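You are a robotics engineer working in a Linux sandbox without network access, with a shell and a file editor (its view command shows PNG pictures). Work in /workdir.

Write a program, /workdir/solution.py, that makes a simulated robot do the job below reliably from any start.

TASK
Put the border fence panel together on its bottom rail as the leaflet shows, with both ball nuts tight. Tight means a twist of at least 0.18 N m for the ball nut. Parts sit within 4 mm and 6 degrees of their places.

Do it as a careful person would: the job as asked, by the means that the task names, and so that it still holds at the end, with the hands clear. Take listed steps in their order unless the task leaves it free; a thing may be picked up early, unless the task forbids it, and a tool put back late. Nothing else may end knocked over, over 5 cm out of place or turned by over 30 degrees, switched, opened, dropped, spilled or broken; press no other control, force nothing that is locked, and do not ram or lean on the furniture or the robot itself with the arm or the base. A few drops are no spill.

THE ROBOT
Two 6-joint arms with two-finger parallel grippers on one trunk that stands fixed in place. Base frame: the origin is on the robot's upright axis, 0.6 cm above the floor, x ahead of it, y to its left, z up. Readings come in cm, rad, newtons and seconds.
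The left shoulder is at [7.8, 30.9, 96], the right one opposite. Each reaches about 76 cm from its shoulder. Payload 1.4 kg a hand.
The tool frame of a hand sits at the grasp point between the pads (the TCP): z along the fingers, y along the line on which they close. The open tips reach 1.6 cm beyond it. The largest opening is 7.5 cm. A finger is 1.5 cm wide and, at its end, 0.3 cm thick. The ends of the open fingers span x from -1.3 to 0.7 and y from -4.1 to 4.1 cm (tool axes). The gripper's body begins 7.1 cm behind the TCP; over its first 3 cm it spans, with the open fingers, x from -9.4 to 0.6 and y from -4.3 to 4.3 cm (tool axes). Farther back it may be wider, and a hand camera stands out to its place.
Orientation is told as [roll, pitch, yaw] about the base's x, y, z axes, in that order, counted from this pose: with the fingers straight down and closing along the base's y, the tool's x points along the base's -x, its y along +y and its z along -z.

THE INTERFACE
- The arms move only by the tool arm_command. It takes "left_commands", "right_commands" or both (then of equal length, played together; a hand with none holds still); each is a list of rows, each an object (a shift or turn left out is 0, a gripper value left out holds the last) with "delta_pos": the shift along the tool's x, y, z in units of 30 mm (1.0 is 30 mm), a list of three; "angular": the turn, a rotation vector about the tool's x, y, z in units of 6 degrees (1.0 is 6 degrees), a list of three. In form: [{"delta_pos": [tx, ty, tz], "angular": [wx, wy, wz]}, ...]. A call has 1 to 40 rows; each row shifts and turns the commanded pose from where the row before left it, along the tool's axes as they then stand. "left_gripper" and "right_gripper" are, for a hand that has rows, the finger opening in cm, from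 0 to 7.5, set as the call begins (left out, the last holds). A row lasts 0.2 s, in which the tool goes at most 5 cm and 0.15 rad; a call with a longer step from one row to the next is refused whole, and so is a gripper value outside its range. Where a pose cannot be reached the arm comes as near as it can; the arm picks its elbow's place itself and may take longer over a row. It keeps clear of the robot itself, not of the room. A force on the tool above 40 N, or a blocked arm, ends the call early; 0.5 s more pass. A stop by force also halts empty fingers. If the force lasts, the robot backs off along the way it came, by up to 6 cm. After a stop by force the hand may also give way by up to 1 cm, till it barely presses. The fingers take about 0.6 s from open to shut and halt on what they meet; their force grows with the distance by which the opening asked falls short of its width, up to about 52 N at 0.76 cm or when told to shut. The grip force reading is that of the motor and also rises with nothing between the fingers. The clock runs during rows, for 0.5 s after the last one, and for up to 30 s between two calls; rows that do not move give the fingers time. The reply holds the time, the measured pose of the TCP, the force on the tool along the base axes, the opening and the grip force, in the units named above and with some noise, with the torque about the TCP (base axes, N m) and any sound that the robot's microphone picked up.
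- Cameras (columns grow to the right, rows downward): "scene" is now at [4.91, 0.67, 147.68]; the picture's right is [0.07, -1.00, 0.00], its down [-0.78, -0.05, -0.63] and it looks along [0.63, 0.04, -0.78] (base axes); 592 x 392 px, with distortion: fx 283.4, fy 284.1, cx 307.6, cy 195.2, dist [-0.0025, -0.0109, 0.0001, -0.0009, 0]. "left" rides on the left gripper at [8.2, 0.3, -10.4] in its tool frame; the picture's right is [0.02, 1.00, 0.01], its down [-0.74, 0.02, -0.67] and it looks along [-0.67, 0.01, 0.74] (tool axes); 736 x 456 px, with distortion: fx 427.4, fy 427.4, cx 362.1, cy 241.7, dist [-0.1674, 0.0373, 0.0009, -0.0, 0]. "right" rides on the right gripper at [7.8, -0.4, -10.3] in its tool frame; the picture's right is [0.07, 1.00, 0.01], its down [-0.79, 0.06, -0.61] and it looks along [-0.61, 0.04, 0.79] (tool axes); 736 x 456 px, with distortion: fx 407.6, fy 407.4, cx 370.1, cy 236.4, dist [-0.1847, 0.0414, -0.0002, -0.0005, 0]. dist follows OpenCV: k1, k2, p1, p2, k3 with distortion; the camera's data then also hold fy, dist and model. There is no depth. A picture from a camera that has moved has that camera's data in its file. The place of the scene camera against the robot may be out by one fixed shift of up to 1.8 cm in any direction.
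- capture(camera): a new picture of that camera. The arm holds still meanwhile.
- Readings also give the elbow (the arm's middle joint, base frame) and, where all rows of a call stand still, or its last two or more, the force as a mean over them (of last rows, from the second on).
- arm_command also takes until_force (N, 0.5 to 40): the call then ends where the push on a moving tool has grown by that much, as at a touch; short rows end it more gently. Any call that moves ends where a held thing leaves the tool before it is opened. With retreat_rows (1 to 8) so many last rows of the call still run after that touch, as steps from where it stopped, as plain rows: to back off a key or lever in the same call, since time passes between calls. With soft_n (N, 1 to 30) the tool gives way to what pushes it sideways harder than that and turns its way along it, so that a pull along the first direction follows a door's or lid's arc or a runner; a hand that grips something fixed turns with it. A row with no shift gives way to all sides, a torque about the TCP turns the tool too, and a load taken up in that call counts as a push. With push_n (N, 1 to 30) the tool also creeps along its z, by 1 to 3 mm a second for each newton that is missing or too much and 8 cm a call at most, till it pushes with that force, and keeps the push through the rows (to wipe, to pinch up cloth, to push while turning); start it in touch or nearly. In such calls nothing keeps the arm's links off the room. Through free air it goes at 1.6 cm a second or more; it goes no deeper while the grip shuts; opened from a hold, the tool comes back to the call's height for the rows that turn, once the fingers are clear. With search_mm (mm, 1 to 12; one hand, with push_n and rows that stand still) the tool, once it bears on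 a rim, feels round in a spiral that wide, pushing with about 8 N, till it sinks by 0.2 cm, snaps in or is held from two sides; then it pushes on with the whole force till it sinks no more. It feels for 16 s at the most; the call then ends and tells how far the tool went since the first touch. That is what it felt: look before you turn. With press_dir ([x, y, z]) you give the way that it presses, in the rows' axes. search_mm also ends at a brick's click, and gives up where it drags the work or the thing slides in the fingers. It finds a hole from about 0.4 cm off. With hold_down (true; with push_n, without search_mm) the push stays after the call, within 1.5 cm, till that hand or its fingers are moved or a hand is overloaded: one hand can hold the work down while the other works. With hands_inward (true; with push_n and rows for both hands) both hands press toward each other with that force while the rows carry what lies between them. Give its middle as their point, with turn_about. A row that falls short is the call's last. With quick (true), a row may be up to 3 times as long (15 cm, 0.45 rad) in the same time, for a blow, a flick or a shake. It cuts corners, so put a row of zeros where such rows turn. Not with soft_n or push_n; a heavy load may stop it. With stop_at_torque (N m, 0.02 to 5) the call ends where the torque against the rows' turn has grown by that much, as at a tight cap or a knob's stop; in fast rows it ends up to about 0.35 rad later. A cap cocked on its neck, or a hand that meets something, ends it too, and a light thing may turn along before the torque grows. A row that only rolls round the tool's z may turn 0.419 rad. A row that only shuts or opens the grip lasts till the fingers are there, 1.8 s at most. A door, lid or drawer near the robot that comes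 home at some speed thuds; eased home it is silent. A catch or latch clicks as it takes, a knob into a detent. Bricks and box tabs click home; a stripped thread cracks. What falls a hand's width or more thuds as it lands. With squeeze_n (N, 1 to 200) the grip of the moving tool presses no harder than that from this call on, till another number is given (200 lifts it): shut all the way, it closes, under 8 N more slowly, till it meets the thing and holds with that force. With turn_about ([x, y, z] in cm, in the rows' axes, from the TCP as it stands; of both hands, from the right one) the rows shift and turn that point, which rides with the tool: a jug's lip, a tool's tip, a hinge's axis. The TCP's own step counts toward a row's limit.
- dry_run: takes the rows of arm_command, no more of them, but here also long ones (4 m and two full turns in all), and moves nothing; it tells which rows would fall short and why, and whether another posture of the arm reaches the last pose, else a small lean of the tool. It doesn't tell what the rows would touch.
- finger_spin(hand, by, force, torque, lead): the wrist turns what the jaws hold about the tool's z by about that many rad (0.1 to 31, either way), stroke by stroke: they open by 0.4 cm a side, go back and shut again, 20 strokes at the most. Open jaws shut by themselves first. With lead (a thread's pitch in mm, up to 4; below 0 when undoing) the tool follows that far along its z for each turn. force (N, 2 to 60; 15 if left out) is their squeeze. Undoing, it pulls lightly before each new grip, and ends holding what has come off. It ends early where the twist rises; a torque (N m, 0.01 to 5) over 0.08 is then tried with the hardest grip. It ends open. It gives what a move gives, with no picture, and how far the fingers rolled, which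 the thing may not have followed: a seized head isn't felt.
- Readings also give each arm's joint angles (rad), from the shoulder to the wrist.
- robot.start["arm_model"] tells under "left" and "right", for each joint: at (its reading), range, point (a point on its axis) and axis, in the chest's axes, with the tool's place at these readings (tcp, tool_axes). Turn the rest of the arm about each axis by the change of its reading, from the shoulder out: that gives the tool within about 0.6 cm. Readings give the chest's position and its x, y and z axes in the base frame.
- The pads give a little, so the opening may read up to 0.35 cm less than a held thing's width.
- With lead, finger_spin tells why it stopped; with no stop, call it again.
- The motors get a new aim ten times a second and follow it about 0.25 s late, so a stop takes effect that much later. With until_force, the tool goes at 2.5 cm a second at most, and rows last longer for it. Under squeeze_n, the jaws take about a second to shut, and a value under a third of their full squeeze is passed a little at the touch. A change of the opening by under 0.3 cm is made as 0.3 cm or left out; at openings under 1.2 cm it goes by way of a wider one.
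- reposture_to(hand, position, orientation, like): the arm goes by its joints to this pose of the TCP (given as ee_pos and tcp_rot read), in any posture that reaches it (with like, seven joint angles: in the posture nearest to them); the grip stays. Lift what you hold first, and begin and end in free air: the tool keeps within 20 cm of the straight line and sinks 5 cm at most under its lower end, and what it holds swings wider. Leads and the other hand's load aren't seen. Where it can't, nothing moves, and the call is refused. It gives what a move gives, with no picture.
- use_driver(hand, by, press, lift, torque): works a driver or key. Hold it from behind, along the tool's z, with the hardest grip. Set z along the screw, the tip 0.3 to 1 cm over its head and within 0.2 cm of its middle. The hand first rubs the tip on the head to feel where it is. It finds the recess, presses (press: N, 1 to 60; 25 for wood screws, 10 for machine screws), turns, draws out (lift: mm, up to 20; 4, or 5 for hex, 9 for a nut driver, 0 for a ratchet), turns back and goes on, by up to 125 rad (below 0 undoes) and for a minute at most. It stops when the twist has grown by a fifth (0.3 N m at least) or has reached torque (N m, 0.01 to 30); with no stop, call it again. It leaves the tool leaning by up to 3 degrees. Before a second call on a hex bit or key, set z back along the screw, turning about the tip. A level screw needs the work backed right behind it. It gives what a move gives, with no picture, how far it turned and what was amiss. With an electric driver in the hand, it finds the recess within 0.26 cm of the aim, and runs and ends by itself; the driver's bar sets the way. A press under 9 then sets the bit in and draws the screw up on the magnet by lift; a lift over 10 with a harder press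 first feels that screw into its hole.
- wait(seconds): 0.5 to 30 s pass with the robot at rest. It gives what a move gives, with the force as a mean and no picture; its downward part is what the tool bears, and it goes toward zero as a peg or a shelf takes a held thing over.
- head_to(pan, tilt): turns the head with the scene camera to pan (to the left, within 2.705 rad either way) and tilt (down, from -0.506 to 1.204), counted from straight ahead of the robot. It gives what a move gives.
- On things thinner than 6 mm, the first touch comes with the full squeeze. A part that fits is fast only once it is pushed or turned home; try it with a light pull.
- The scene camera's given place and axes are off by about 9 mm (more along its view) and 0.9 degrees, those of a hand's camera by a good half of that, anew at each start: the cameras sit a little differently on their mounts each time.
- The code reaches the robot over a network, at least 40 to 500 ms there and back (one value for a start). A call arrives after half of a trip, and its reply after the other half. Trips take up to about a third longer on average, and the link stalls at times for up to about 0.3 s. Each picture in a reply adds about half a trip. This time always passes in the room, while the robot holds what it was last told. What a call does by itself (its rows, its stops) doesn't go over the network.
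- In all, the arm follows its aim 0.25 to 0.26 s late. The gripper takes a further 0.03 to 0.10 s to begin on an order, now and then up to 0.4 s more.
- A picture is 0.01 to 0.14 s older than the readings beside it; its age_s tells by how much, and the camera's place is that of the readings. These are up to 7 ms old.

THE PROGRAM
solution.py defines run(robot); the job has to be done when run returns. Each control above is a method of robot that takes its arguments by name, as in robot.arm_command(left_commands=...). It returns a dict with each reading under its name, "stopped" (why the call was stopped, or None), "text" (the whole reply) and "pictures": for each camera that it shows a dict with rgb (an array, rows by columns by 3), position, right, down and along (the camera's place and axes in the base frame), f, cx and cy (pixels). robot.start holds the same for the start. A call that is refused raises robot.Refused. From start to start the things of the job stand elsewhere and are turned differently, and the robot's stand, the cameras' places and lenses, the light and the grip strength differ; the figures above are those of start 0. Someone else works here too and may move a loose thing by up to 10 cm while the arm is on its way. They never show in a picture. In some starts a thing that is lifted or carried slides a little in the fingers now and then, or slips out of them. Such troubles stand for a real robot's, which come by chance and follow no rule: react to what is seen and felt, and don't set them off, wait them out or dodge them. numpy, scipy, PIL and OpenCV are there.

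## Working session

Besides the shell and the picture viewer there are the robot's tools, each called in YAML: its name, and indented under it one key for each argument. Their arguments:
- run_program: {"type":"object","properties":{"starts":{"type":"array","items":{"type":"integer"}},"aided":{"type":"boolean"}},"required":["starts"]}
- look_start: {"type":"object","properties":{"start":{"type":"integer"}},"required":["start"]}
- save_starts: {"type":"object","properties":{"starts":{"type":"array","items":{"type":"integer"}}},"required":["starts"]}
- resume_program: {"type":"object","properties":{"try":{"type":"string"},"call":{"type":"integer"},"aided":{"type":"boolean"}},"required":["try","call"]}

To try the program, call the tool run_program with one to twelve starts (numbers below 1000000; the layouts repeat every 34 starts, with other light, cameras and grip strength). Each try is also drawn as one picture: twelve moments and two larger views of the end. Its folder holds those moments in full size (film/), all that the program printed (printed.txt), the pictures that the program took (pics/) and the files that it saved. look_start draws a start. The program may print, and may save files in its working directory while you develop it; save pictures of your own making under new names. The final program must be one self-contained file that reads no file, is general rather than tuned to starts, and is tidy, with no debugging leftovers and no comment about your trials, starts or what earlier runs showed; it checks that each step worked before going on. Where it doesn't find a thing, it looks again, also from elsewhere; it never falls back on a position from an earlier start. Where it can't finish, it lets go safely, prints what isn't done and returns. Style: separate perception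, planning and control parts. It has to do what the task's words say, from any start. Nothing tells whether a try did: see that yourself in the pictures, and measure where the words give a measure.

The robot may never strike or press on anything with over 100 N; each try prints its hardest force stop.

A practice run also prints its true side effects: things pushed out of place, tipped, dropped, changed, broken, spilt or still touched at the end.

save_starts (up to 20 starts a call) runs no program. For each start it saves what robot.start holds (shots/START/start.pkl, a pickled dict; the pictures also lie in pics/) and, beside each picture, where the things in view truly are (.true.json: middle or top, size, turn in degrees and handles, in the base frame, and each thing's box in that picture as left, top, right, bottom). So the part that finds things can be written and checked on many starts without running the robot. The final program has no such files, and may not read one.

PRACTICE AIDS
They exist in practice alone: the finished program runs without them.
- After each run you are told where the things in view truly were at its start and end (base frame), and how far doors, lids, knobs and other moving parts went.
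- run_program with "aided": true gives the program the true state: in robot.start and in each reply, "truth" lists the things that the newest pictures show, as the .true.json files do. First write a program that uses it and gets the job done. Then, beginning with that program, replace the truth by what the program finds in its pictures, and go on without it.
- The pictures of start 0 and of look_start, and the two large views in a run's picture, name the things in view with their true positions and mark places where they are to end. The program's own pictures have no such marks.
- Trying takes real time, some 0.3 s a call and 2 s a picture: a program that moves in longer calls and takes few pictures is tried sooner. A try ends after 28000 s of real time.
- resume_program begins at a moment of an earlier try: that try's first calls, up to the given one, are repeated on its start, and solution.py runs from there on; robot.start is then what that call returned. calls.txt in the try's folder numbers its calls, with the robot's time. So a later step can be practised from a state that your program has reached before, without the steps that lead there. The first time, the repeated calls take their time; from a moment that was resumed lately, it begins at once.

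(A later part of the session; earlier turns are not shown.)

```bash
cd /workdir/dev; sed -n 1,150p src/30_belief.py; grep -n "def pin\|def constrain\|def anchor\|def observe\|def update\|def rest_on\|def lay\|def support" src/*.py
```

```text
# =============================================================================
# Perception: one Kalman filter over the arms, the cameras and the parts
# =============================================================================

JITTER = 0.0015
FOOT_SPREAD = (2.5, 2.0, 1.5, 0.006, 0.01, 0.005)
LARGEST_ELBOW_ERROR = 0.15
USUAL_BENCH_HEIGHT = 74.0
SUSPECT, SEEN, SURE = 0, 1, 2
NEW_SIDE = np.cos(14 * DEG)
NECK_SWINGS = [turn(Z, yaw) @ turn(Y, tilt) @ turn(Z, -yaw) for tilt in np.linspace(0, np.pi, 8)
               for yaw in np.linspace(0, 2 * np.pi, 1 + int(13 * np.sin(tilt)), endpoint=False)]


def fit_floor(seen, shape):
    """The covariance that is left in even the best fit, largest along the line of sight."""
    sight = np.r_[shape.centre - inverse(seen)[:3, 3], np.zeros(4)]
    yaw = 0.0015 + 0.005 * norm(sight) / shape.extent[0] ** 2
    floor = np.diag(np.square([0.012] * 3 + [0.0015, 0.0015, yaw, 0.002])) + 0.005 ** 2 * np.outer(sight, sight)
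    return floor * (30 if shape.is_motley else 1)


class Frame:
    """An uncertain pose, in the world or riding on another frame."""

    def __init__(self, world, local, spread, parent=None):
        self.world, self.local, self.parent = world, local, parent
        self.slot = world.allot(self, spread)

    @property
    def pose(self):
        return self.local if self.parent is None else self.parent.pose @ self.local

    def sensitivity(self):
        """This frame's twist for a unit error of each unknown of the filter."""
        if self.parent is None:
            rows = np.zeros((6, len(self.world.covariance)))
        else:
            rows = adjoint(inverse(self.local)) @ self.parent.sensitivity()
        rows[:, self.slot] += np.eye(6)
        return rows

    def correct(self, change):
        self.local = self.local @ from_twist(change)

    def loosen(self, spread, about=None):
        """Admits an unseen move, given as spreads in the axes of the world pose 'about'."""
        carry = np.eye(6) if about is None else adjoint(inverse(self.pose) @ about)
        self.world.covariance[self.slot, self.slot] += (carry * np.square(spread)) @ carry.T

    def ride_on(self, parent):
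        place, rows = self.pose, self.sensitivity()
        self.parent, self.local = parent, place
        if parent is not None:
            self.local = inverse(parent.pose) @ place
            rows -= adjoint(inverse(self.local)) @ parent.sensitivity()
        change = np.eye(len(self.world.covariance))
        change[self.slot] = rows
        self.world.covariance = change @ self.world.covariance @ change.T


class Part(Frame):
    """A thing on the bench. It has a seat once it is fitted.

    A loose part is only a suspect till a hand has seen it, and is sure once seen from a second side.
    The haunts of a held part are the poses that it came from and is bound for.
    """
    is_tight, clamped_at, misses = False, 0.0, 0

    def __init__(self, world, kind, place, parent):
        super().__init__(world, inverse(parent.pose) @ place, np.zeros(6), parent)
        self.kind, self.shape, self.seat, self.setbacks, self.haunts = kind, kind.shape, None, 0, []
        self.certainty, self.first_bearing = SURE if kind in FIXTURES else SUSPECT, None
        world.parts.append(self)

    def correct(self, change):
        """A nut's turn about its own axis cannot be seen, and is left as it is."""
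        super().correct(np.r_[change[:5], 0] if self.kind is NUT else change)

    def note_sighting(self, camera):
        bearing = unit(camera.pose[:3, 3] - self.centre)
        if self.certainty == SUSPECT:
            self.certainty, self.first_bearing = SEEN, bearing
        elif self.certainty == SEEN and self.world.missing(self.kind) and bearing @ self.first_bearing < NEW_SIDE:
            self.certainty = SURE
            self.world.has_seen_pickets |= not self.world.missing(PLAIN, TWISTED)

    @property
    def size(self):
        return self.world.size_of(self.kind)

    @property
    def centre(self):
        return self.point(*self.shape.centre)

    @property
    def is_held(self):
        return isinstance(self.parent, Arm)

    @property
    def is_loose(self):
        return self.kind in LOOSE_KINDS and not (self.seat or self.is_held)

    @property
    def is_locked(self):
        """Whether it is kept in its seat by a part fitted later, or by its own thread."""
        keepers = {SHOE: (PLAIN, TWISTED), TOP_RAIL: (NUT,), **dict.fromkeys(BARS, (TOP_RAIL,))}.get(self.kind, ())
        seats = [other.seat for other in self.world.of_kind(*keepers) if other.seat and self.seat]
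        return self.is_tight or any(self.kind is not SHOE or seat.x == self.seat.x for seat in seats)

    def upset(self, far):
        """Admits that it may have slid in the fingers, or been pushed along the bench, by about so far.
        A small part may also turn in the fingers, or lean on the edge of a board."""
        is_small = self.kind in SMALL_KINDS
        if self.is_held:
            self.loosen(far * np.array([0.6, 0.03, 0.6, 0.03, 0.2, 0.03]), self.parent.pose)
            self.loosen([0, 0, 0, 0, 0, 0.25 * far * is_small])
        else:
            tipping = 0.25 * far * (is_small and self.is_loose and abs(self.world.inside_boards(self.centre)) < 2.5)
            turning = min(2 * far / self.shape.extent[0], 0.3 if self.kind in FIXTURES else 0.5)
            self.loosen([far, far, 0.01 + tipping, 0.001 + tipping, 0.001 + tipping, turning], shift(*self.centre))

    def come_to_rest(self, place):
        """It has sunk to the height and the lean of this pose, and tipped on from there, about where it was."""
        middle = shift(*self.centre)
        offset = to_twist(inverse(middle) @ self.pose @ inverse(place) @ middle)
        resting = self.kind.settled(middle @ from_twist(offset * (1, 1, 0, 0, 0, 1)) @ inverse(middle) @ place, self.size)
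        self.local = inverse(self.parent.pose) @ resting
        self.upset(0.3 * abs(offset[Z]) + abs(lean(resting) - lean(place)))

    def swap_ends(self):
        """Counts the other end of a picket, which looks the same, as its foot."""
        swap, change = shift(z=self.shape.extent[Z] * self.size) @ turn(Y, np.pi), np.eye(len(self.world.covariance))
        change[self.slot, self.slot] = adjoint(inverse(swap))
        self.local, self.world.covariance = self.local @ swap, change @ self.world.covariance @ change.T

    def point(self, x=0.0, y=0.0, z=0.0):
        return apply(self.pose, self.size * np.array([x, y, z]))

    def shape_with(self, riders):
        if not riders:
            return self.shape
        whole = Shape(self.shape.is_motley)
        for part in (self, *riders):
            place = inverse(self.pose) @ part.pose
            whole.add(part.shape, pose(place[:3, :3], place[:3, 3] / self.size))
        return whole.finish()

src/30_belief.py:385:    def support(self, points):
src/30_belief.py:406:    def constrain(self, rows, misses, spreads):
src/52_moves.py:152:def laying_holds(world, kind):
```

```bash
cd /workdir/dev; sed -n 285,617p src/30_belief.py
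```

```text
    def __init__(self, world):
        self.value = 1.0
        self.slot = world.allot(self, [0.04])

    def correct(self, change):
        self.value *= np.exp(change[0])


class World:
    """All that is known about where things are, with one joint covariance."""
    has_seen_pickets, first_sight = False, None

    def __init__(self):
        self.covariance = np.zeros((0, 0))
        self.members, self.parts, self.hunches, self.cloth = [], [], [], np.zeros((0, 3))
        self.arms, self.head, self.rail, self.front, self.clue = {}, None, None, None, None
        self.kit = KitSize(self)
        self.table = Frame(self, shift(z=USUAL_BENCH_HEIGHT), [0, 0, 1.5, 0.002, 0.002, 0])

    @property
    def size(self):
        return self.kit.value

    @property
    def bench(self):
        return self.table.pose[2, 3]

    def size_of(self, kind):
        return 1.0 if kind is LEAFLET else self.size

    def allot(self, member, spread):
        start = len(self.covariance)
        self.covariance = np.pad(self.covariance, (0, len(spread)))
        self.covariance[start:, start:] = np.diag(np.square(spread))
        self.members.append(member)
        return slice(start, start + len(spread))

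    def forget(self, part):
        self.parts.remove(part)
        self.members.remove(part)
        self.covariance = np.delete(np.delete(self.covariance, part.slot, 0), part.slot, 1)
        for member in self.members:
            if member.slot.start > part.slot.start:
                member.slot = slice(member.slot.start - 6, member.slot.stop - 6)

    @property
    def load(self):
        return next((part for part in self.parts if part.is_held), None)

    def other(self, arm):
        return next(each for each in self.arms.values() if each is not arm)

    def nearest_arm(self, point):
        return min(self.arms.values(), key=lambda arm: norm(arm.foot.pose[:3, 3] - point))

    def of_kind(self, *kinds):
        return [part for part in self.parts if part.kind in kinds]

    def missing(self, *kinds):
        return max(0, sum(kind.count for kind in kinds) - sum(part.certainty == SURE for part in self.of_kind(*kinds)))

    @property
    def unsure(self):
        return [part for part in self.parts if part.certainty < SURE]

    @property
    def suspects(self):
        return [part for part in self.parts if part.certainty == SUSPECT]

    def inside_boards(self, points):
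        """How far the points lie inside the edge of a board or of a foot of the bottom rail; negative off these."""
        depth = np.full(np.shape(points)[:-1], -99.0)
        for board in self.of_kind(RACK, BOARD, BOTTOM_RAIL):
            local, boxes = apply(inverse(board.pose), points)[..., :2], board.shape.boxes[..., :2] * self.size
            for low, high in boxes[1:] if board.kind is BOTTOM_RAIL else boxes[:1]:
                depth = np.maximum(depth, np.minimum(high - local, local - low).min(axis=-1))
        return depth

    def cloth_boxes(self, spared=()):
        """Boxes, in the table's axes, that cover the cloths except round these parts."""
        spots = self.cloth
        for part in spared:
            spots = spots[norm(spots - part.centre) > 9]
        for x in np.unique(spots[:, X]):
            ys = np.sort(spots[spots[:, X] == x, Y])
            for run in np.split(ys, np.flatnonzero(np.diff(ys) > 3) + 1):
                yield np.r_[x - 1.2, run[0] - 0.5, 0], np.r_[x + 1.2, run[-1] + 0.5, 6]

    def off_chocks(self, points):
        """How far the points lie from that half of the board on which the top rail's chocks stand."""
        board = self.of_kind(BOARD)[0]
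        along, back, _ = np.moveaxis((points - board.centre) @ board.pose[:3, :3], -1, 0)
        side = np.sign((self.rail.centre - board.centre) @ board.pose[:3, 0])
        return np.maximum(np.abs(along * side - 7) - 3, np.abs(back) - 10)

    def inside_bench(self, points):
        """How far the points lie inside that part of the bench on which the kit is laid out."""
        along, back, _ = np.moveaxis(apply(inverse(self.front), points), -1, 0)
        return np.minimum(68 - np.abs(along), np.minimum(back, 66 - back))

    def support(self, points):
        """Height of the bench, or of a board on it, under the points."""
        return self.bench + BOARD_THICKNESS * self.size * (self.inside_boards(points) > 0)

    def on_rail(self, x, z):
        return self.rail.pose @ shift(x * self.size, 0, z * self.size)

    def is_on_panel(self, point):
        along, across, height = apply(inverse(self.rail.pose), point) / self.size
        return abs(along) < 17 and abs(across) < 3 and height > RAIL_TOP

    def absorb(self, rows, information, pull):
        """Kalman update by evidence, in information form, on rows @ error."""
        cross = self.covariance @ rows.T
        gain = cross @ np.linalg.inv(np.eye(len(rows)) + information @ rows @ cross)
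        self.covariance -= gain @ information @ cross.T
        self.covariance = (self.covariance + self.covariance.T) / 2
        change = gain @ pull
        for member in self.members:
            member.correct(change[member.slot])

    def constrain(self, rows, misses, spreads):
        weights = np.diag(1 / np.square(spreads))
        self.absorb(np.atleast_2d(rows), weights, weights @ misses)

    @staticmethod
    def relative_rows(frame, reference):
        """The twist of a frame against a reference frame, for each unknown of the filter."""
        return frame.sensitivity() - adjoint(inverse(frame.pose) @ reference.pose) @ reference.sensitivity()

    def doubt(self, frame, reference, point):
        """Covariance, in world axes, of a point riding on a frame, against a reference frame."""
        rows = (adjoint(shift(*-point) @ frame.pose) @ self.relative_rows(frame, reference))[:3]
        return rows @ self.covariance @ rows.T

    def seize(self, arm, part):
        """The fingers have shut on a part, which now rides on the tool."""
        part.haunts, part.seat = [part.pose], None
        part.ride_on(arm)
        self.clamp(arm, part)

    def clamp(self, arm, part):
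        """A held part is midway between the fingers and, unless their gap shows that they hold it over its corners,
        square to them."""
        part.clamped_at = arm.opening
        part.loosen([0.05, 0.3, 0.05, 0.04, 0.015, 0.04], arm.pose)
        along, _, height = apply(inverse(part.local), (0, 0, 0.8))
        middle = (along * (part.kind is TOP_RAIL), 0, BALL_HEIGHT * self.size if part.kind is NUT else height)
        is_round = part.kind is NUT or (part.kind is FINIAL and height > 3)
        flat_axes = [] if is_round else [Z]
        if not is_round and (arm.opening < part.kind.width * self.size + 0.02 or part.kind is TOP_RAIL):
            flat_axes.append(np.abs(part.local[1, :2]).argmin())
            if part.kind is not TOP_RAIL:
                part.correct([0, 0, 0, 0, 0, wrap(np.arctan2(part.local[1, 1], part.local[1, 0]), QUARTER)])
        else:
            part.loosen([0, 0, 0, 0, 0, 0.12])
        middle, axes = apply(part.local, middle), part.local[:3, flat_axes].T
        rows = adjoint(shift(*-middle) @ part.local) @ self.relative_rows(part, arm)
        self.constrain(np.r_[rows[[Y]], np.cross(axes, (0, 1, 0)) @ rows[3:]],
                       -np.r_[middle[Y], axes[:, Y]], [0.03] + [0.015] * len(axes))

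    def lose(self, part):
        """The part is no longer where it was; it is to be looked for near there, and at its haunts on the panel."""
        self.clue = part.centre
        places = part.haunts if part.is_held else [part.pose]
        self.hunches += [(part.kind, place) for place in places if self.is_on_panel(apply(place, part.shape.centre))]
        self.forget(part)

    def screen(self, eye, owner, ignore=()):
        """What may block the view from the pose 'eye' of a camera on the arm 'owner'."""
        to_eye = inverse(eye)
        solids = [(to_eye @ part.pose, part.shape.slabs[int(part.kind is RACK):] * part.size, 0.06)
                  for part in self.parts if part not in ignore and part.kind is not BOARD]
        solids.append((to_eye, ROBOT_BODY.slabs[:1], 0.0))
        spheres = [np.zeros((0, 4))]
        for arm in self.arms.values():
            hand = inverse(arm.camera.local) if arm is owner else to_eye @ arm.pose
            if arm not in ignore:
                solids.append((hand, hand_shape(arm.opening).slabs, 0.1 if arm is owner else 0.3))
            if arm is not owner:
                centres, radii = arm.spheres(arm.joints, arm.opening)
                spheres.append(np.c_[apply(to_eye, centres), radii + 0.3][radii > 0.78])
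        return Screen(solids, np.vstack(spheres))

    def in_view(self, lens, eye, owner, points, ignore=()):
        seen = apply(inverse(eye), points)
        return lens.shows(seen) & ~self.screen(eye, owner, ignore).hides(seen)

    def has_close_view(self, arm, point, ignore=()):
        eye = arm.camera.pose
        return norm(point - eye[:3, 3]) < 33 and self.in_view(arm.lens, eye, arm, point[None], ignore)[0]

    def share_in_view(self, lens, eye, owner, part, ignore=()):
        """How much of a part a camera sees. A bar cannot be told without its top."""
        shape = part.shape
        points = apply(part.pose, np.r_[shape.core, [UP * (shape.extent[2] + 0.5)]] * part.size)
        shown = self.in_view(lens, eye, owner, points, [part, *ignore])
        return shown[:-1].mean() * (shown[-1] or part.kind not in BARS)

    def match(self, picture, camera, thing, riders=()):
        """Fits an arm's fingers, or a part in one piece with these riders, to a picture. Changes nothing."""
        is_part = isinstance(thing, Part)
        rows = np.r_[self.relative_rows(thing, camera), np.zeros((1, len(self.covariance)))]
        rows[6, self.kit.slot] = is_part
        shape, size = (thing.shape_with(riders), thing.size) if is_part else (hand_shape(thing.opening), 1.0)
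        seen = inverse(camera.pose) @ thing.pose
        floor = fit_floor(seen, shape)
        screen = self.screen(camera.pose, camera.parent, [thing, *riders] + self.suspects * (camera is not self.head))
        fit = OutlineFitter(picture, shape, seen, size, rows @ self.covariance @ rows.T + floor, screen).fit()
        if fit:
            fit.rows, fit.floor = rows, floor
        return fit

    def accept(self, fit):
        soften = np.linalg.inv(np.eye(7) + fit.information @ fit.floor)
        self.absorb(fit.rows, soften @ fit.information, soften @ fit.pull)

    def has_strayed(self, part, fit):
        """Whether a fit has settled on a neighbour of the part."""
        centre = apply(part.pose @ from_twist(fit.change), part.shape.centre * part.size)
        others = [other for other in self.parts if other is not part and other.certainty == SURE]
        return any(norm(other.centre - centre) < 1.6 for other in others)

    def measure(self, picture, camera, thing, merit=0.55, upset=0.0):
        """Updates the filter by a sighting of enough merit, trying also if the thing was upset by so far.

        Gives the fit, or None if the thing is out of view. Once the bottom rail is seen, the camera's place is not doubted.
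        """
        fit, kept = self.match(picture, camera, thing), self.covariance.copy()
        arms = set(self.arms.values()) & ({thing.parent} ^ {camera.parent}) if fit and upset else set()
        for share, gain in ((0.25, 0.06), (1, 0.12)) if fit and upset else ():
            is_kept_still = thing.parent in arms or thing.is_locked
            if fit.merit < (0.7 if is_kept_still or thing.kind in FIXTURES else 0.85):
                thing.upset(share * upset * (0.2 if is_kept_still else 1))
                for arm in arms:
                    arm.upset(share * upset * (arm is not camera.parent or not picture.shows_rail))
                moved = self.match(picture, camera, thing)
                is_better = moved and moved.shown > 0.6 * fit.shown and moved.merit > max(0.62, fit.merit + gain)
                if is_better and not self.has_strayed(thing, moved):
                    fit, kept = moved, self.covariance.copy()
        self.covariance = kept
        if arms and thing.kind in BARS and thing.parent in arms and fit.merit < 0.66:
            fit = self.match_swung(picture, camera, thing, max(0.66, fit.merit + 0.12)) or fit
        if fit and thing in self.of_kind(NUT) and not thing.seat and (upset or thing.certainty < SURE):
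            fit = self.match_neck(picture, camera, thing, fit, merit)
        if fit and fit.merit >= merit:
            self.accept(fit)
            picture.shows_rail |= thing is self.rail and fit.merit > 0.72 and fit.shown > 0.3
        return fit

    def match_swung(self, picture, camera, bar, merit):
        """Looks for a bar that has slid far in the fingers or swung about the pads, and leaves it where it fits so well."""
        usual, kept, best = bar.local, (bar.local, self.covariance.copy()), None
        spare = bar.shape.extent[2] * self.size - apply(inverse(usual), (0, 0, FINGERTIP))[Z]
        bar.upset(0.4)
        bar.loosen([0, 0, 0.5, 0, 0, 0])
        bar.parent.upset(0.25)
        for slide, swing in itertools.product(np.arange(-1.5, spare + 0.5, 1.5)[:5], np.arange(-3, 4) * 0.16):
            bar.local = shift(z=1) @ turn(Y, swing) @ shift(z=-1) @ usual @ shift(z=-slide)
            fit, oddness = self.match(picture, camera, bar), 0.1 * abs(swing) + 0.005 * abs(slide)
            if fit and fit.shown > 0.3 and fit.merit - oddness > merit:
                merit, best, kept = fit.merit - oddness, fit, (bar.local, self.covariance)
        bar.local, self.covariance = kept
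        return best

    def match_neck(self, picture, camera, nut, best, merit):
        """A nut's ball fits fairly well wherever its neck points. Leaves it where a fit is clearly better than this one."""
        ball, sight = shift(z=BALL_HEIGHT * self.size), pose(camera.pose[:3, :3], nut.point(z=BALL_HEIGHT))
        usual, covariance = kept = nut.local, self.covariance
        evidence, margin = best.evidence, 20 if nut.is_held else (0.06 + 0.02 * nut.setbacks) * best.length
        for index, swing in enumerate(NECK_SWINGS):
            if index < 2 and best.merit > 0.9:
                break
            nut.local, self.covariance = usual @ ball @ swing @ inverse(ball), covariance.copy()
            nut.loosen([0.2, 0.2, 0.3 if nut.is_held else 0.8, 0.13, 0.13, 0.13], sight)
            fit, oddness = self.match(picture, camera, nut), margin * (1 if index else 0.5)
            if fit and fit.merit > merit and fit.evidence - oddness > evidence:
                evidence, best, kept = fit.evidence - oddness * bool(index), fit, (nut.local, self.covariance)
        nut.local, self.covariance = kept
        return best

    def follow_panel(self, picture, camera):
        """Notes if the panel has been dragged along the bench, when its outline as a whole fits better a little aside.
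        Tells whether it may be where it is now thought to be."""
        riders, kept = [part for part in self.parts if part.seat], self.covariance.copy()
        fit = any(part.kind in BARS for part in riders) and self.match(picture, camera, self.rail, riders)
        if not fit or fit.length < 400 or fit.merit > 0.42:
            return True
        self.rail.upset(1.0)
        moved = self.match(picture, camera, self.rail, riders)
        if moved and moved.length > 400 and moved.merit > 0.55 and norm(moved.change[:2]) + 14 * abs(moved.change[5]) > 0.4:
            log('PANEL moved %.2f %.2f' % (fit.merit, moved.merit), moved.change)
            moved.floor *= 100
            self.accept(moved)
            return True
        self.covariance = kept
        return False

    def edges_across(self, picture, camera, bar, start, stop):
        """Heights along a bar's face and, on three lines, how much lighter each colour turns there (NaN if hidden)."""
        eye, half = apply(inverse(bar.pose), camera.pose[:3, 3]), bar.kind.width / 2
        face = bar.pose @ turn(Z, QUARTER * round(np.arctan2(eye[Y], eye[X]) / QUARTER))
        heights = np.arange(start, stop, 0.05 * np.sign(stop - start))
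        points = apply(face, shift(half, half * np.array([[-0.4], [0], [0.4]]), heights)[..., :3, 3] * bar.size)
        shown = self.in_view(picture, camera.pose, camera.parent, points.reshape(-1, 3), [bar]).reshape(3, -1).all(axis=0)
        pixels = picture.project(apply(inverse(camera.pose), points))
        light = np.log(picture.sample(pixels) + 15)
        span = int(np.clip(3.3 / norm(np.diff(pixels[1], axis=0)).mean(), 2, 16))
        return heights[span // 2:], np.where(shown[span:, None], light[:, span:] - light[:, :-span], np.nan)

    def slide_by_foot(self, picture, camera, bar):
        """How far a bar's face runs on, with no edge across it, below where its foot is thought to be."""
        heights, edges = self.edges_across(picture, camera, bar, 1, -4)
        return 0.25 - heights[(np.median(np.abs(edges).mean(axis=2), axis=0) < 0.08).argmin()]

    def slide_by_head(self, picture, camera, bar):
        """How far short of its head a bar clearly ends between the fingers. The hand's shadow only darkens it somewhat."""
        head = POST_SHOULDER if bar.kind is POST else bar.shape.extent[2]
        grip = min(apply(inverse(bar.local), (0, 0, 1))[Z] / bar.size, head - 2)
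        heights, edges = self.edges_across(picture, camera, bar, grip + 0.2, head)
        lighter = np.median(edges.mean(axis=2), axis=0)
        end = ((-0.75 < lighter) & (lighter < 0.3)).argmin()
        return head - heights[end] if end and np.isfinite(lighter[end]) and head - heights[end] > 1.3 else 0

    def tie(self, part, camera, fit):
        """Notes no more of a sighting than the part's heading, and that it lies on that line of sight."""
        eye, axes = camera.pose[:3, 3], part.pose[:3, :3]
        sight = apply(part.pose @ from_twist(fit.change), part.shape.centre * part.size) - eye
        spot = eye + sight * (part.centre - eye)[2] / sight[2]
        place = shift(*spot) @ turn(Z, axes[2] @ fit.change[3:6]) @ shift(*-part.centre) @ part.pose
        part.local = inverse(part.parent.pose) @ place
        across = np.linalg.svd((sight @ axes)[None])[2][1:]
        self.constrain(across @ self.relative_rows(part, camera)[:3], [0, 0], [0.4, 0.4])
```

```bash
cd /workdir; ls runs | tail -12; grep -n "MOVE\|SETBACK\|PUT\|depth\|doubt\|lift" runs/069_start453/log.txt | tail -60 | cut -c1-220
```

```text
066_start289
066_start290
067_start249
068_start249
069_start300
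069_start301
069_start317
069_start351
069_start385
069_start419
069_start453
069_start487
254:[498 1519] MOVE plain picket right [53.25 -3.14 79.09] cost 1.0 hold [ 0.39  0.   17.13] tilt 78 open 2.7 8.4
261:[511 1538] SETBACK the plain picket is not in the fingers
272:[541 1719] MOVE plain picket right [51.81  2.87 78.63] cost 2.5 hold [ 0.39 -0.   13.21] tilt 76 open 2.7 8.4
277:[554 1744]    lift 1.8 [-0.01 -0.04  1.42] [ 6.9  3.2 -5. ]
278:[555 1747]    lift 5.0 [ 0.04 -0.08  4.81] [-2.9 -1.5 -4.3]
281:[557 1748] MOVE plain picket right [51.87  2.87 83.62] cost 0.1 hold [ 0.65  0.01 13.17] tilt 77 open 2.3 8.4
283:[563 1763] SETBACK a fitted part has left its place
286:[564 1768] MOVE plain picket right [53.24 -8.94 91.97] cost 15.0 hold [ 0.63  0.01 12.97] tilt 76 open 2.3 [ 33.   -63.    73.11]
290:[580 1798] SETBACK the plain picket is not where it was put
306:[620 2065] MOVE picket shoe right [ 33.07 -64.49  74.45] cost 1.8 hold [-0.47  0.    0.87] tilt 56 open 4.2 [34.36 -3.58 74.03]
311:[631 2114]    lift 3.5 [-0.67  0.92  2.43] [-0.8  0.1 -5. ]
314:[633 2115] MOVE picket shoe right [ 32.41 -63.48  76.9 ] cost 1.5 hold [-0.4  -0.    0.86] tilt 56 open 3.7 [ 36.97 -40.3   74.46]
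319:[653 2183] PUT picket shoe None true [ 42.05 -17.38   2.35] yaw -7 tilt 88 | believed [ 43.04 -17.94   1.85] yaw -8.4 lean 0.5
330:[679 2348] MOVE picket shoe right [ 37.32 -41.16  74.87] cost 0.1 hold [0.33 0.   1.88] tilt 14 open 4.2 8.4
335:[689 2366] SETBACK the picket shoe is not to be seen where it was
338:[690 2366] MOVE picket shoe right [ 37.34 -41.12  74.88] cost 0.0 hold [ 0.37 -0.    1.88] tilt 16 open 4.2 8.4
342:[699 2388] SETBACK the picket shoe is not to be seen where it was
358:[738 2514] MOVE twisted picket left [33.24 36.1  73.9 ] cost 2.4 hold [-0.   -1.09 18.95] tilt 88 open 2.0 2.8
363:[746 2543]    lift 1.8 [ 0.08 -0.02  1.66] [-0.6 -0.1 -4.1]
364:[747 2546]    lift 7.4 [0.08 0.08 7.32] [-1.  -0.1 -5. ]
367:[749 2546] MOVE twisted picket left [33.34 36.24 81.36] cost 0.4 hold [-0.  -1.1 18.8] tilt 90 open 2.3 2.8
371:[758 2577]    depth [-0.28 -0.06 -0.9 ] [  4.59  16.33   4.86 -11.41   3.71  -1.26]
373:[764 2583]    depth [-0.02  0.04 -0.8 ] [-2.93 15.21  7.02 -7.53  6.8   9.68]
374:[770 2590] PUT twisted picket (2.8, np.float64(0.49)) true [ 2.77  0.06 11.95] yaw 1 tilt 0 | believed [ 2.87  0.13 12.11] yaw 0.6 lean 0.8
377:[771 2590] MOVE end post left [48.58 25.97 82.44] cost 0.0 hold [-0.   -0.29 12.45] tilt 46 open 3.5 -14.0
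382:[780 2620]    lift 1.8 [ 0.03 -0.05  1.65] [-0.5  0.7 -3.5]
383:[781 2623]    lift 7.4 [0.   0.06 7.37] [-0.3 -1.1 -3.2]
386:[783 2624] MOVE end post left [48.5  25.97 89.79] cost 0.0 hold [ 0.01 -0.22 12.46] tilt 47 open 3.0 -14.0
390:[793 2645]    depth [ 0.    0.22 -0.67] [-3.26 23.32 20.88 70.65 19.4  20.43]
391:[799 2652] PUT end post (-14.0, np.float64(0.2)) true [-14.08  -0.07  10.24] yaw -0 tilt 0 | believed [-14.03  -0.04  10.22] yaw -0.1 lean 0.3
411:[846 2800] MOVE picket shoe right [ 37.48 -40.19  75.33] cost 1.9 hold [-0.52  0.    0.54] tilt 93 open 4.2 [ 34.62 -61.6   74.05]
416:[855 2819]    lift 3.5 [-0.25  0.21  3.06] [ 1.5 -0.3 -5.3]
419:[857 2820] MOVE picket shoe right [ 37.25 -39.98  78.37] cost 2.0 hold [-0.48 -0.03  0.41] tilt 93 open 3.7 [35.54 -1.3  74.05]
422:[872 2844] PUT picket shoe None true [ -0.4  -17.06   1.39] yaw -43 tilt 90 | believed [ -1.64 -14.88   1.44] yaw 18.0 lean 2.0
425:[873 2844] MOVE picket shoe right [39.46  0.73 74.49] cost 0.1 hold [-0.77 -0.    1.77] tilt 36 open 4.2 8.4
430:[883 2859] SETBACK the picket shoe is not to be seen where it was
480:[1016 3340] MOVE picket shoe right [37.44 -0.31 74.46] cost 1.9 hold [-0.54 -0.    0.58] tilt 88 open 4.2 [ 35.57 -60.65  74.05]
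485:[1028 3374]    lift 3.5 [0.34 0.37 2.99] [-0.9  0.6 -4.8]
488:[1030 3375] MOVE picket shoe right [37.78  0.05 77.55] cost 1.9 hold [-0.52 -0.    0.75] tilt 88 open 3.7 [ 40.49 -11.22  74.05]
489:[1033 3381] SETBACK the picket shoe points another way
492:[1034 3384] MOVE picket shoe right [ 41.17 -10.64  79.91] cost 2.6 hold [-0.66  0.    0.58] tilt 113 open 3.7 [35.09 11.21 74.45]
496:[1044 3400] PUT picket shoe None true [-13.57 -19.5    1.39] yaw 6 tilt 90 | believed [-13.57 -19.38   1.45] yaw 33.6 lean 90.1
514:[1088 3607] MOVE picket shoe left [35.04 11.91 74.47] cost 2.6 hold [-0.54  0.    0.66] tilt 80 open 4.2 [36.72 49.35 74.45]
519:[1096 3656]    lift 3.5 [-0.06 -0.01  3.31] [-0.3 -0.1 -1.6]
522:[1098 3657] MOVE picket shoe left [34.92 11.96 77.82] cost 2.6 hold [-0.48  0.    0.59] tilt 80 open 3.7 [39.67  2.56 74.45]
525:[1107 3688] PUT picket shoe None true [ -4.   -15.4    1.39] yaw -33 tilt 90 | believed [ -4.14 -15.42   1.48] yaw -21.8 lean 89.6
528:[1108 3688] MOVE picket shoe left [38.92  3.08 74.52] cost 2.1 hold [-0.37  0.    0.88] tilt 50 open 4.2 [38.32 -8.55 74.05]
533:[1115 3760]    lift 3.5 [-0.08  0.06  3.43] [-0.3  0.  -3.4]
536:[1117 3761] MOVE picket shoe left [38.89  3.1  77.97] cost 2.3 hold [-0.36  0.    0.8 ] tilt 50 open 3.7 [38.97  4.45 74.05]
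539:[1126 3817] PUT picket shoe None true [ -5.71 -15.48   0.85] yaw -3 tilt 0 | believed [ -5.83 -15.43   0.92] yaw -3.8 lean 0.0
542:[1127 3817] MOVE picket shoe right [38.88  4.67 74.01] cost 2.0 hold [-0.9   0.24  1.65] tilt 46 open 4.4 8.4
547:[1138 3883]    lift 3.5 [0.17 0.07 3.61] [-0.1  1.  -2.8]
550:[1140 3884] MOVE picket shoe right [39.22  4.71 77.61] cost 0.9 hold [-0.88  0.01  1.62] tilt 46 open 3.7 8.4
554:[1155 3947] PUT picket shoe (8.4, np.float64(0.23)) true [ 8.32 -0.04  4.48] yaw 1 tilt 0 | believed [ 8.41 -0.07  4.49] yaw 0.3 lean 0.3
571:[1198 4169] MOVE end post left [42.03 59.99 81.68] cost 0.6 hold [-0.   -0.36 12.35] tilt 64 open 3.5 14.0
576:[1207 4241]    lift 1.8 [-0.06 -0.03  1.58] [-0.8  0.4 -3.6]
577:[1208 4244]    lift 7.4 [-0.07  0.05  7.29] [ 1.8  2.5 -4.6]
580:[1210 4245] MOVE end post left [42.07 59.86 88.93] cost 0.4 hold [ 0.   -0.32 12.29] tilt 64 open 3.0 14.0
584:[1224 4322]    depth [-0.01 -0.03 -1.43] [ -8.11 -12.47   1.35  35.62 -43.74 -14.97]
585:[1230 4328] PUT end post (14.0, np.float64(0.21)) true [13.87  0.18 10.24] yaw 0 tilt 0 | believed [13.97  0.01 10.13] yaw 0.2 lean 0.2
```

```bash
cd /workdir/dev; sed -n 95,160p src/52_moves.py; cat src/65_eyes.py
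```

```text
    is_shove: bool = False


def cheapest(moves):
    return min((move for move in moves if move and np.isfinite(move.cost)), key=lambda move: move.cost, default=None)


def lift_of(kind):
    return 5.0 if kind in BARS else 3.5


def lowest_bulge(tools):
    """The height of the lowest of the hand's camera, body and wrist."""
    return (tools[..., Z, :3] @ HAND_BULGES.T + tools[..., Z, 3:]).min(axis=-1)


def spine_of(kind):
    """Points along a part's longest axis."""
    extent = kind.shape.extent
    return kind.shape.centre + np.outer(np.linspace(-0.5, 0.5, 30), extent * np.eye(3)[extent.argmax()])


def holds_across(world, kind, place, closings):
    """Tool poses in the axes of a part that has this pose, with the fingers closing in these directions."""
    holds, drawbacks = [np.zeros((0, 4, 4))], [np.zeros(0)]
    for closing, (x, z, drawback) in itertools.product(closings, GRIP_SPOTS[kind]):
        along_axis = abs(closing @ place[:3, 2])
        if max(abs(closing[2]), along_axis) < 0.6:
            spot = apply(place, np.array([x, 0, z]) * world.size)
            fingertips = spot + np.outer((-1, 0, 1), closing) * (kind.width / 2 + 1) * (kind in (NUT, FINIAL))
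            height = spot[2] - (place[2, 3] if kind is SHOE and lean(place) < 0.6 else world.support(fingertips).max())
            depth = np.clip(FINGERTIP + 0.25 - height, 1.0 if kind is POST and lean(place) > 1 else 0.4, 1.3)
            lift = np.maximum((FINGERTIP - depth) * np.cos(TILTS) + 0.45 * np.abs(np.sin(TILTS)) + 0.2 - height, 0)
            front = unit(np.cross(UP, closing))
            upright = pose(np.c_[front, closing, np.cross(front, closing)], spot)
            holds.append(inverse(place) @ shift(z=lift) @ upright @ turn(Y, -TILTS) @ shift(z=-depth))
            drawbacks.append(drawback + 3 * along_axis + 0.1 * (TILTS - 0.5) ** 2)
    holds, drawbacks = np.concatenate(holds), np.concatenate(drawbacks)
    x, _, z = np.moveaxis((inverse(holds)[:, None] @ shift(*spine_of(kind).T * world.size))[..., :3, 3], -1, 0)
    is_clear = ~((z < np.where(x < 2, PALM + 0.6, PALM - 2 * (kind is TOP_RAIL))) & (x > -11) & (x < 11)).any(axis=1)
    return holds[is_clear], drawbacks[is_clear]


def possible_holds(world, kind, place):
    """By the faces with the fingers wide or narrow and, for small things, also over the corners."""
    width, around = kind.width * world.size, turn(Z, np.arange(24) * 15 * DEG)[:, :3, 1]
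    level = apply(turn(Z, np.arctan2(place[1, 2], place[0, 2])), around)
    poses, drawbacks = holds_across(world, kind, place, level if kind is NUT else around[::6] @ place[:3, :3].T)
    if kind is TOP_RAIL:
        poses, drawbacks = (each[np.abs(poses[:, 0, 1]) < 0.5] for each in (poses, drawbacks))
    holds = [Holds(poses, drawbacks, width + 1.6), Holds(poses, drawbacks + 0.6, width + 0.9)]
    if kind in (SHOE, FINIAL):
        poses, drawbacks = holds_across(world, kind, place, np.delete(around, np.s_[::6], 0) @ place[:3, :3].T)
        holds.append(Holds(poses, drawbacks + 1.5, 1.33 * width + 0.9))
    return holds


def laying_holds(world, kind):
    """Holds with the very fingertips, in which a bar can be laid on one of its sides."""
    flat = shift(z=world.bench) @ kind.resting(QUARTER, world.size)
    return [possible_holds(world, kind, flat @ turn(Z, side * QUARTER))[1] for side in range(4)]


def jostled(kind, holds, times=40):
    """Many holds that are a little off these, for parts that are hard to get at."""
    poses, drawbacks = np.repeat(holds.poses, times, axis=0), np.repeat(holds.drawbacks, times)


# A nut's ball fits fairly well wherever its neck points.
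LEAST_MERITS = {NUT: 0.64, BOTTOM_RAIL: 0.62}


class Eyes:
    """Takes pictures and brings what they show into the world."""

    def __init__(self, robot, world, driver):
        self.robot, self.world, self.driver = robot, world, driver
        self.puzzled_arm = None

    def capture(self, name):
        return Picture(self.robot.capture(camera=name)["pictures"][name])

    def picture_by(self, arm):
        """A picture by a hand at rest, with the panel's place brought up to date."""
        self.driver.rest(arm)
        picture = self.capture(arm.name)
        if not self.world.follow_panel(picture, arm.camera) and self.follow_fixtures(self.capture("scene")):
            self.world.follow_panel(picture, arm.camera)
        return picture

    def glance(self, arm, *things):
        """Measures these things with a hand's camera, and heeds nothing else."""
        picture = self.picture_by(arm)
        for thing in things:
            self.world.measure(picture, arm.camera, thing, 0.62)

    def look(self, arm, *wanted):
        """Measures the wanted things, and the near ones, with a hand's camera.

        Tells for each whether it was seen, or None if it was out of view.
        """
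        world, picture, fits, seen = self.world, self.picture_by(arm), {}, {}
        near = [part for part in world.parts if norm(part.centre - arm.camera.pose[:3, 3]) < CLOSE_VIEW
                and part.certainty and part.kind not in (LEAFLET, BOARD)]
        for thing in dict.fromkeys([world.rail, *wanted, *near]):
            least = LEAST_MERITS.get(thing.kind, 0.5) if thing in wanted else 0.68
            fit = world.measure(picture, arm.camera, thing, least, thing in wanted)
            if thing in world.of_kind(BOTTOM_RAIL, RACK) and fit and fit.merit < 0.6 and fit.shown > 0.3:
                if self.follow_fixtures(self.capture("scene")):
                    fit = world.measure(picture, arm.camera, thing, least)
                if thing is world.rail and fit and fit.merit < 0.45:
                    self.puzzled_arm = arm
                    raise Setback("the bottom rail is not to be seen where it was")
            fits[thing], seen[thing] = fit, fit and bool(fit.merit >= least)
            if seen[thing] and thing.is_held and thing.kind in BARS:
                self.follow_slide(picture, arm.camera, thing)
        doubtful = []
        for part in near:
            fit = fits[part]
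            if fit and part in wanted:
                part.misses = 0 if seen[part] else part.misses + 1
            if fit and part.kind in LOOSE_KINDS and not part.is_held and fit.shown > 0.55:
                if fit.merit > 0.68:
                    part.note_sighting(arm.camera)
                elif part.certainty == SEEN:
                    part.certainty, seen[part] = SUSPECT, False
                elif not seen[part] and part in wanted and part.kind is NUT and part.is_loose:
                    part.certainty, world.clue = SUSPECT, part.centre
                    part.setbacks += 1
                elif not seen[part] and not part.is_locked:
                    doubtful.append(part)
        if doubtful or world.unsure or world.missing(*LOOSE_KINDS):
            finder = Finder(world, picture, arm.camera, [part for part in world.unsure if not seen.get(part)])
            finder.trace_boards(0.8)
            self.drop_gone(finder, doubtful)
            finder.find_parts()
        return seen

    def follow_slide(self, picture, camera, bar):
        """A bar that has slid down in the fingers still fits along its sides; only its ends tell."""
        world = self.world
        slide = camera.parent is bar.parent and world.slide_by_head(picture, camera, bar)
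        slide = slide or world.slide_by_foot(picture, camera, bar)
        if slide > 0.45:
            bar.correct([0, 0, -slide, 0, 0, 0])
            bar.loosen([0.1, 0.1, 0.4, 0.005, 0.005, 0.02])
            world.measure(picture, camera, bar)

    def drop_gone(self, finder, doubtful):
        for part in doubtful:
            if finder.is_gone(part):
                self.world.lose(part)

    def follow_fixtures(self, scene):
        """Tells whether someone has moved the bottom rail or a board, and notes where to."""
        world, moves = self.world, [0]
        for fixture in world.of_kind(BOTTOM_RAIL, RACK, BOARD):
            fit, before = world.match(scene, world.head, fixture), fixture.centre
            if fit and fit.merit < (0.7 if fixture is world.rail else 0.55 * (fit.shown > 0.6)):
                riders = [part for part in world.parts if part.parent is fixture]
                Finder(world, scene, world.head, [fixture, *riders]).find_again(fixture, riders)
                moves.append(norm(fixture.centre - before))
        return max(moves) > 0.3

    def overview(self):
        """Looks over the whole bench with the head's camera, for what has been moved or is not yet found."""
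        world, scene = self.world, self.capture("scene")
        if world.head is None:
            world.head = Frame(world, scene.told_pose, [1.1, 1.1, 1.3, 0.01, 0.01, 0.01])
        self.follow_fixtures(scene)
        finder = Finder(world, scene, world.head)
        finder.find_fixtures()
        if not world.missing(*FIXTURES):
            fits = {part: world.match(scene, world.head, part) for part in world.parts if part.is_loose and part.certainty}
            self.drop_gone(finder, [part for part, fit in fits.items() if not fit or fit.merit < 0.5])
            finder.find_parts()
        return scene
```

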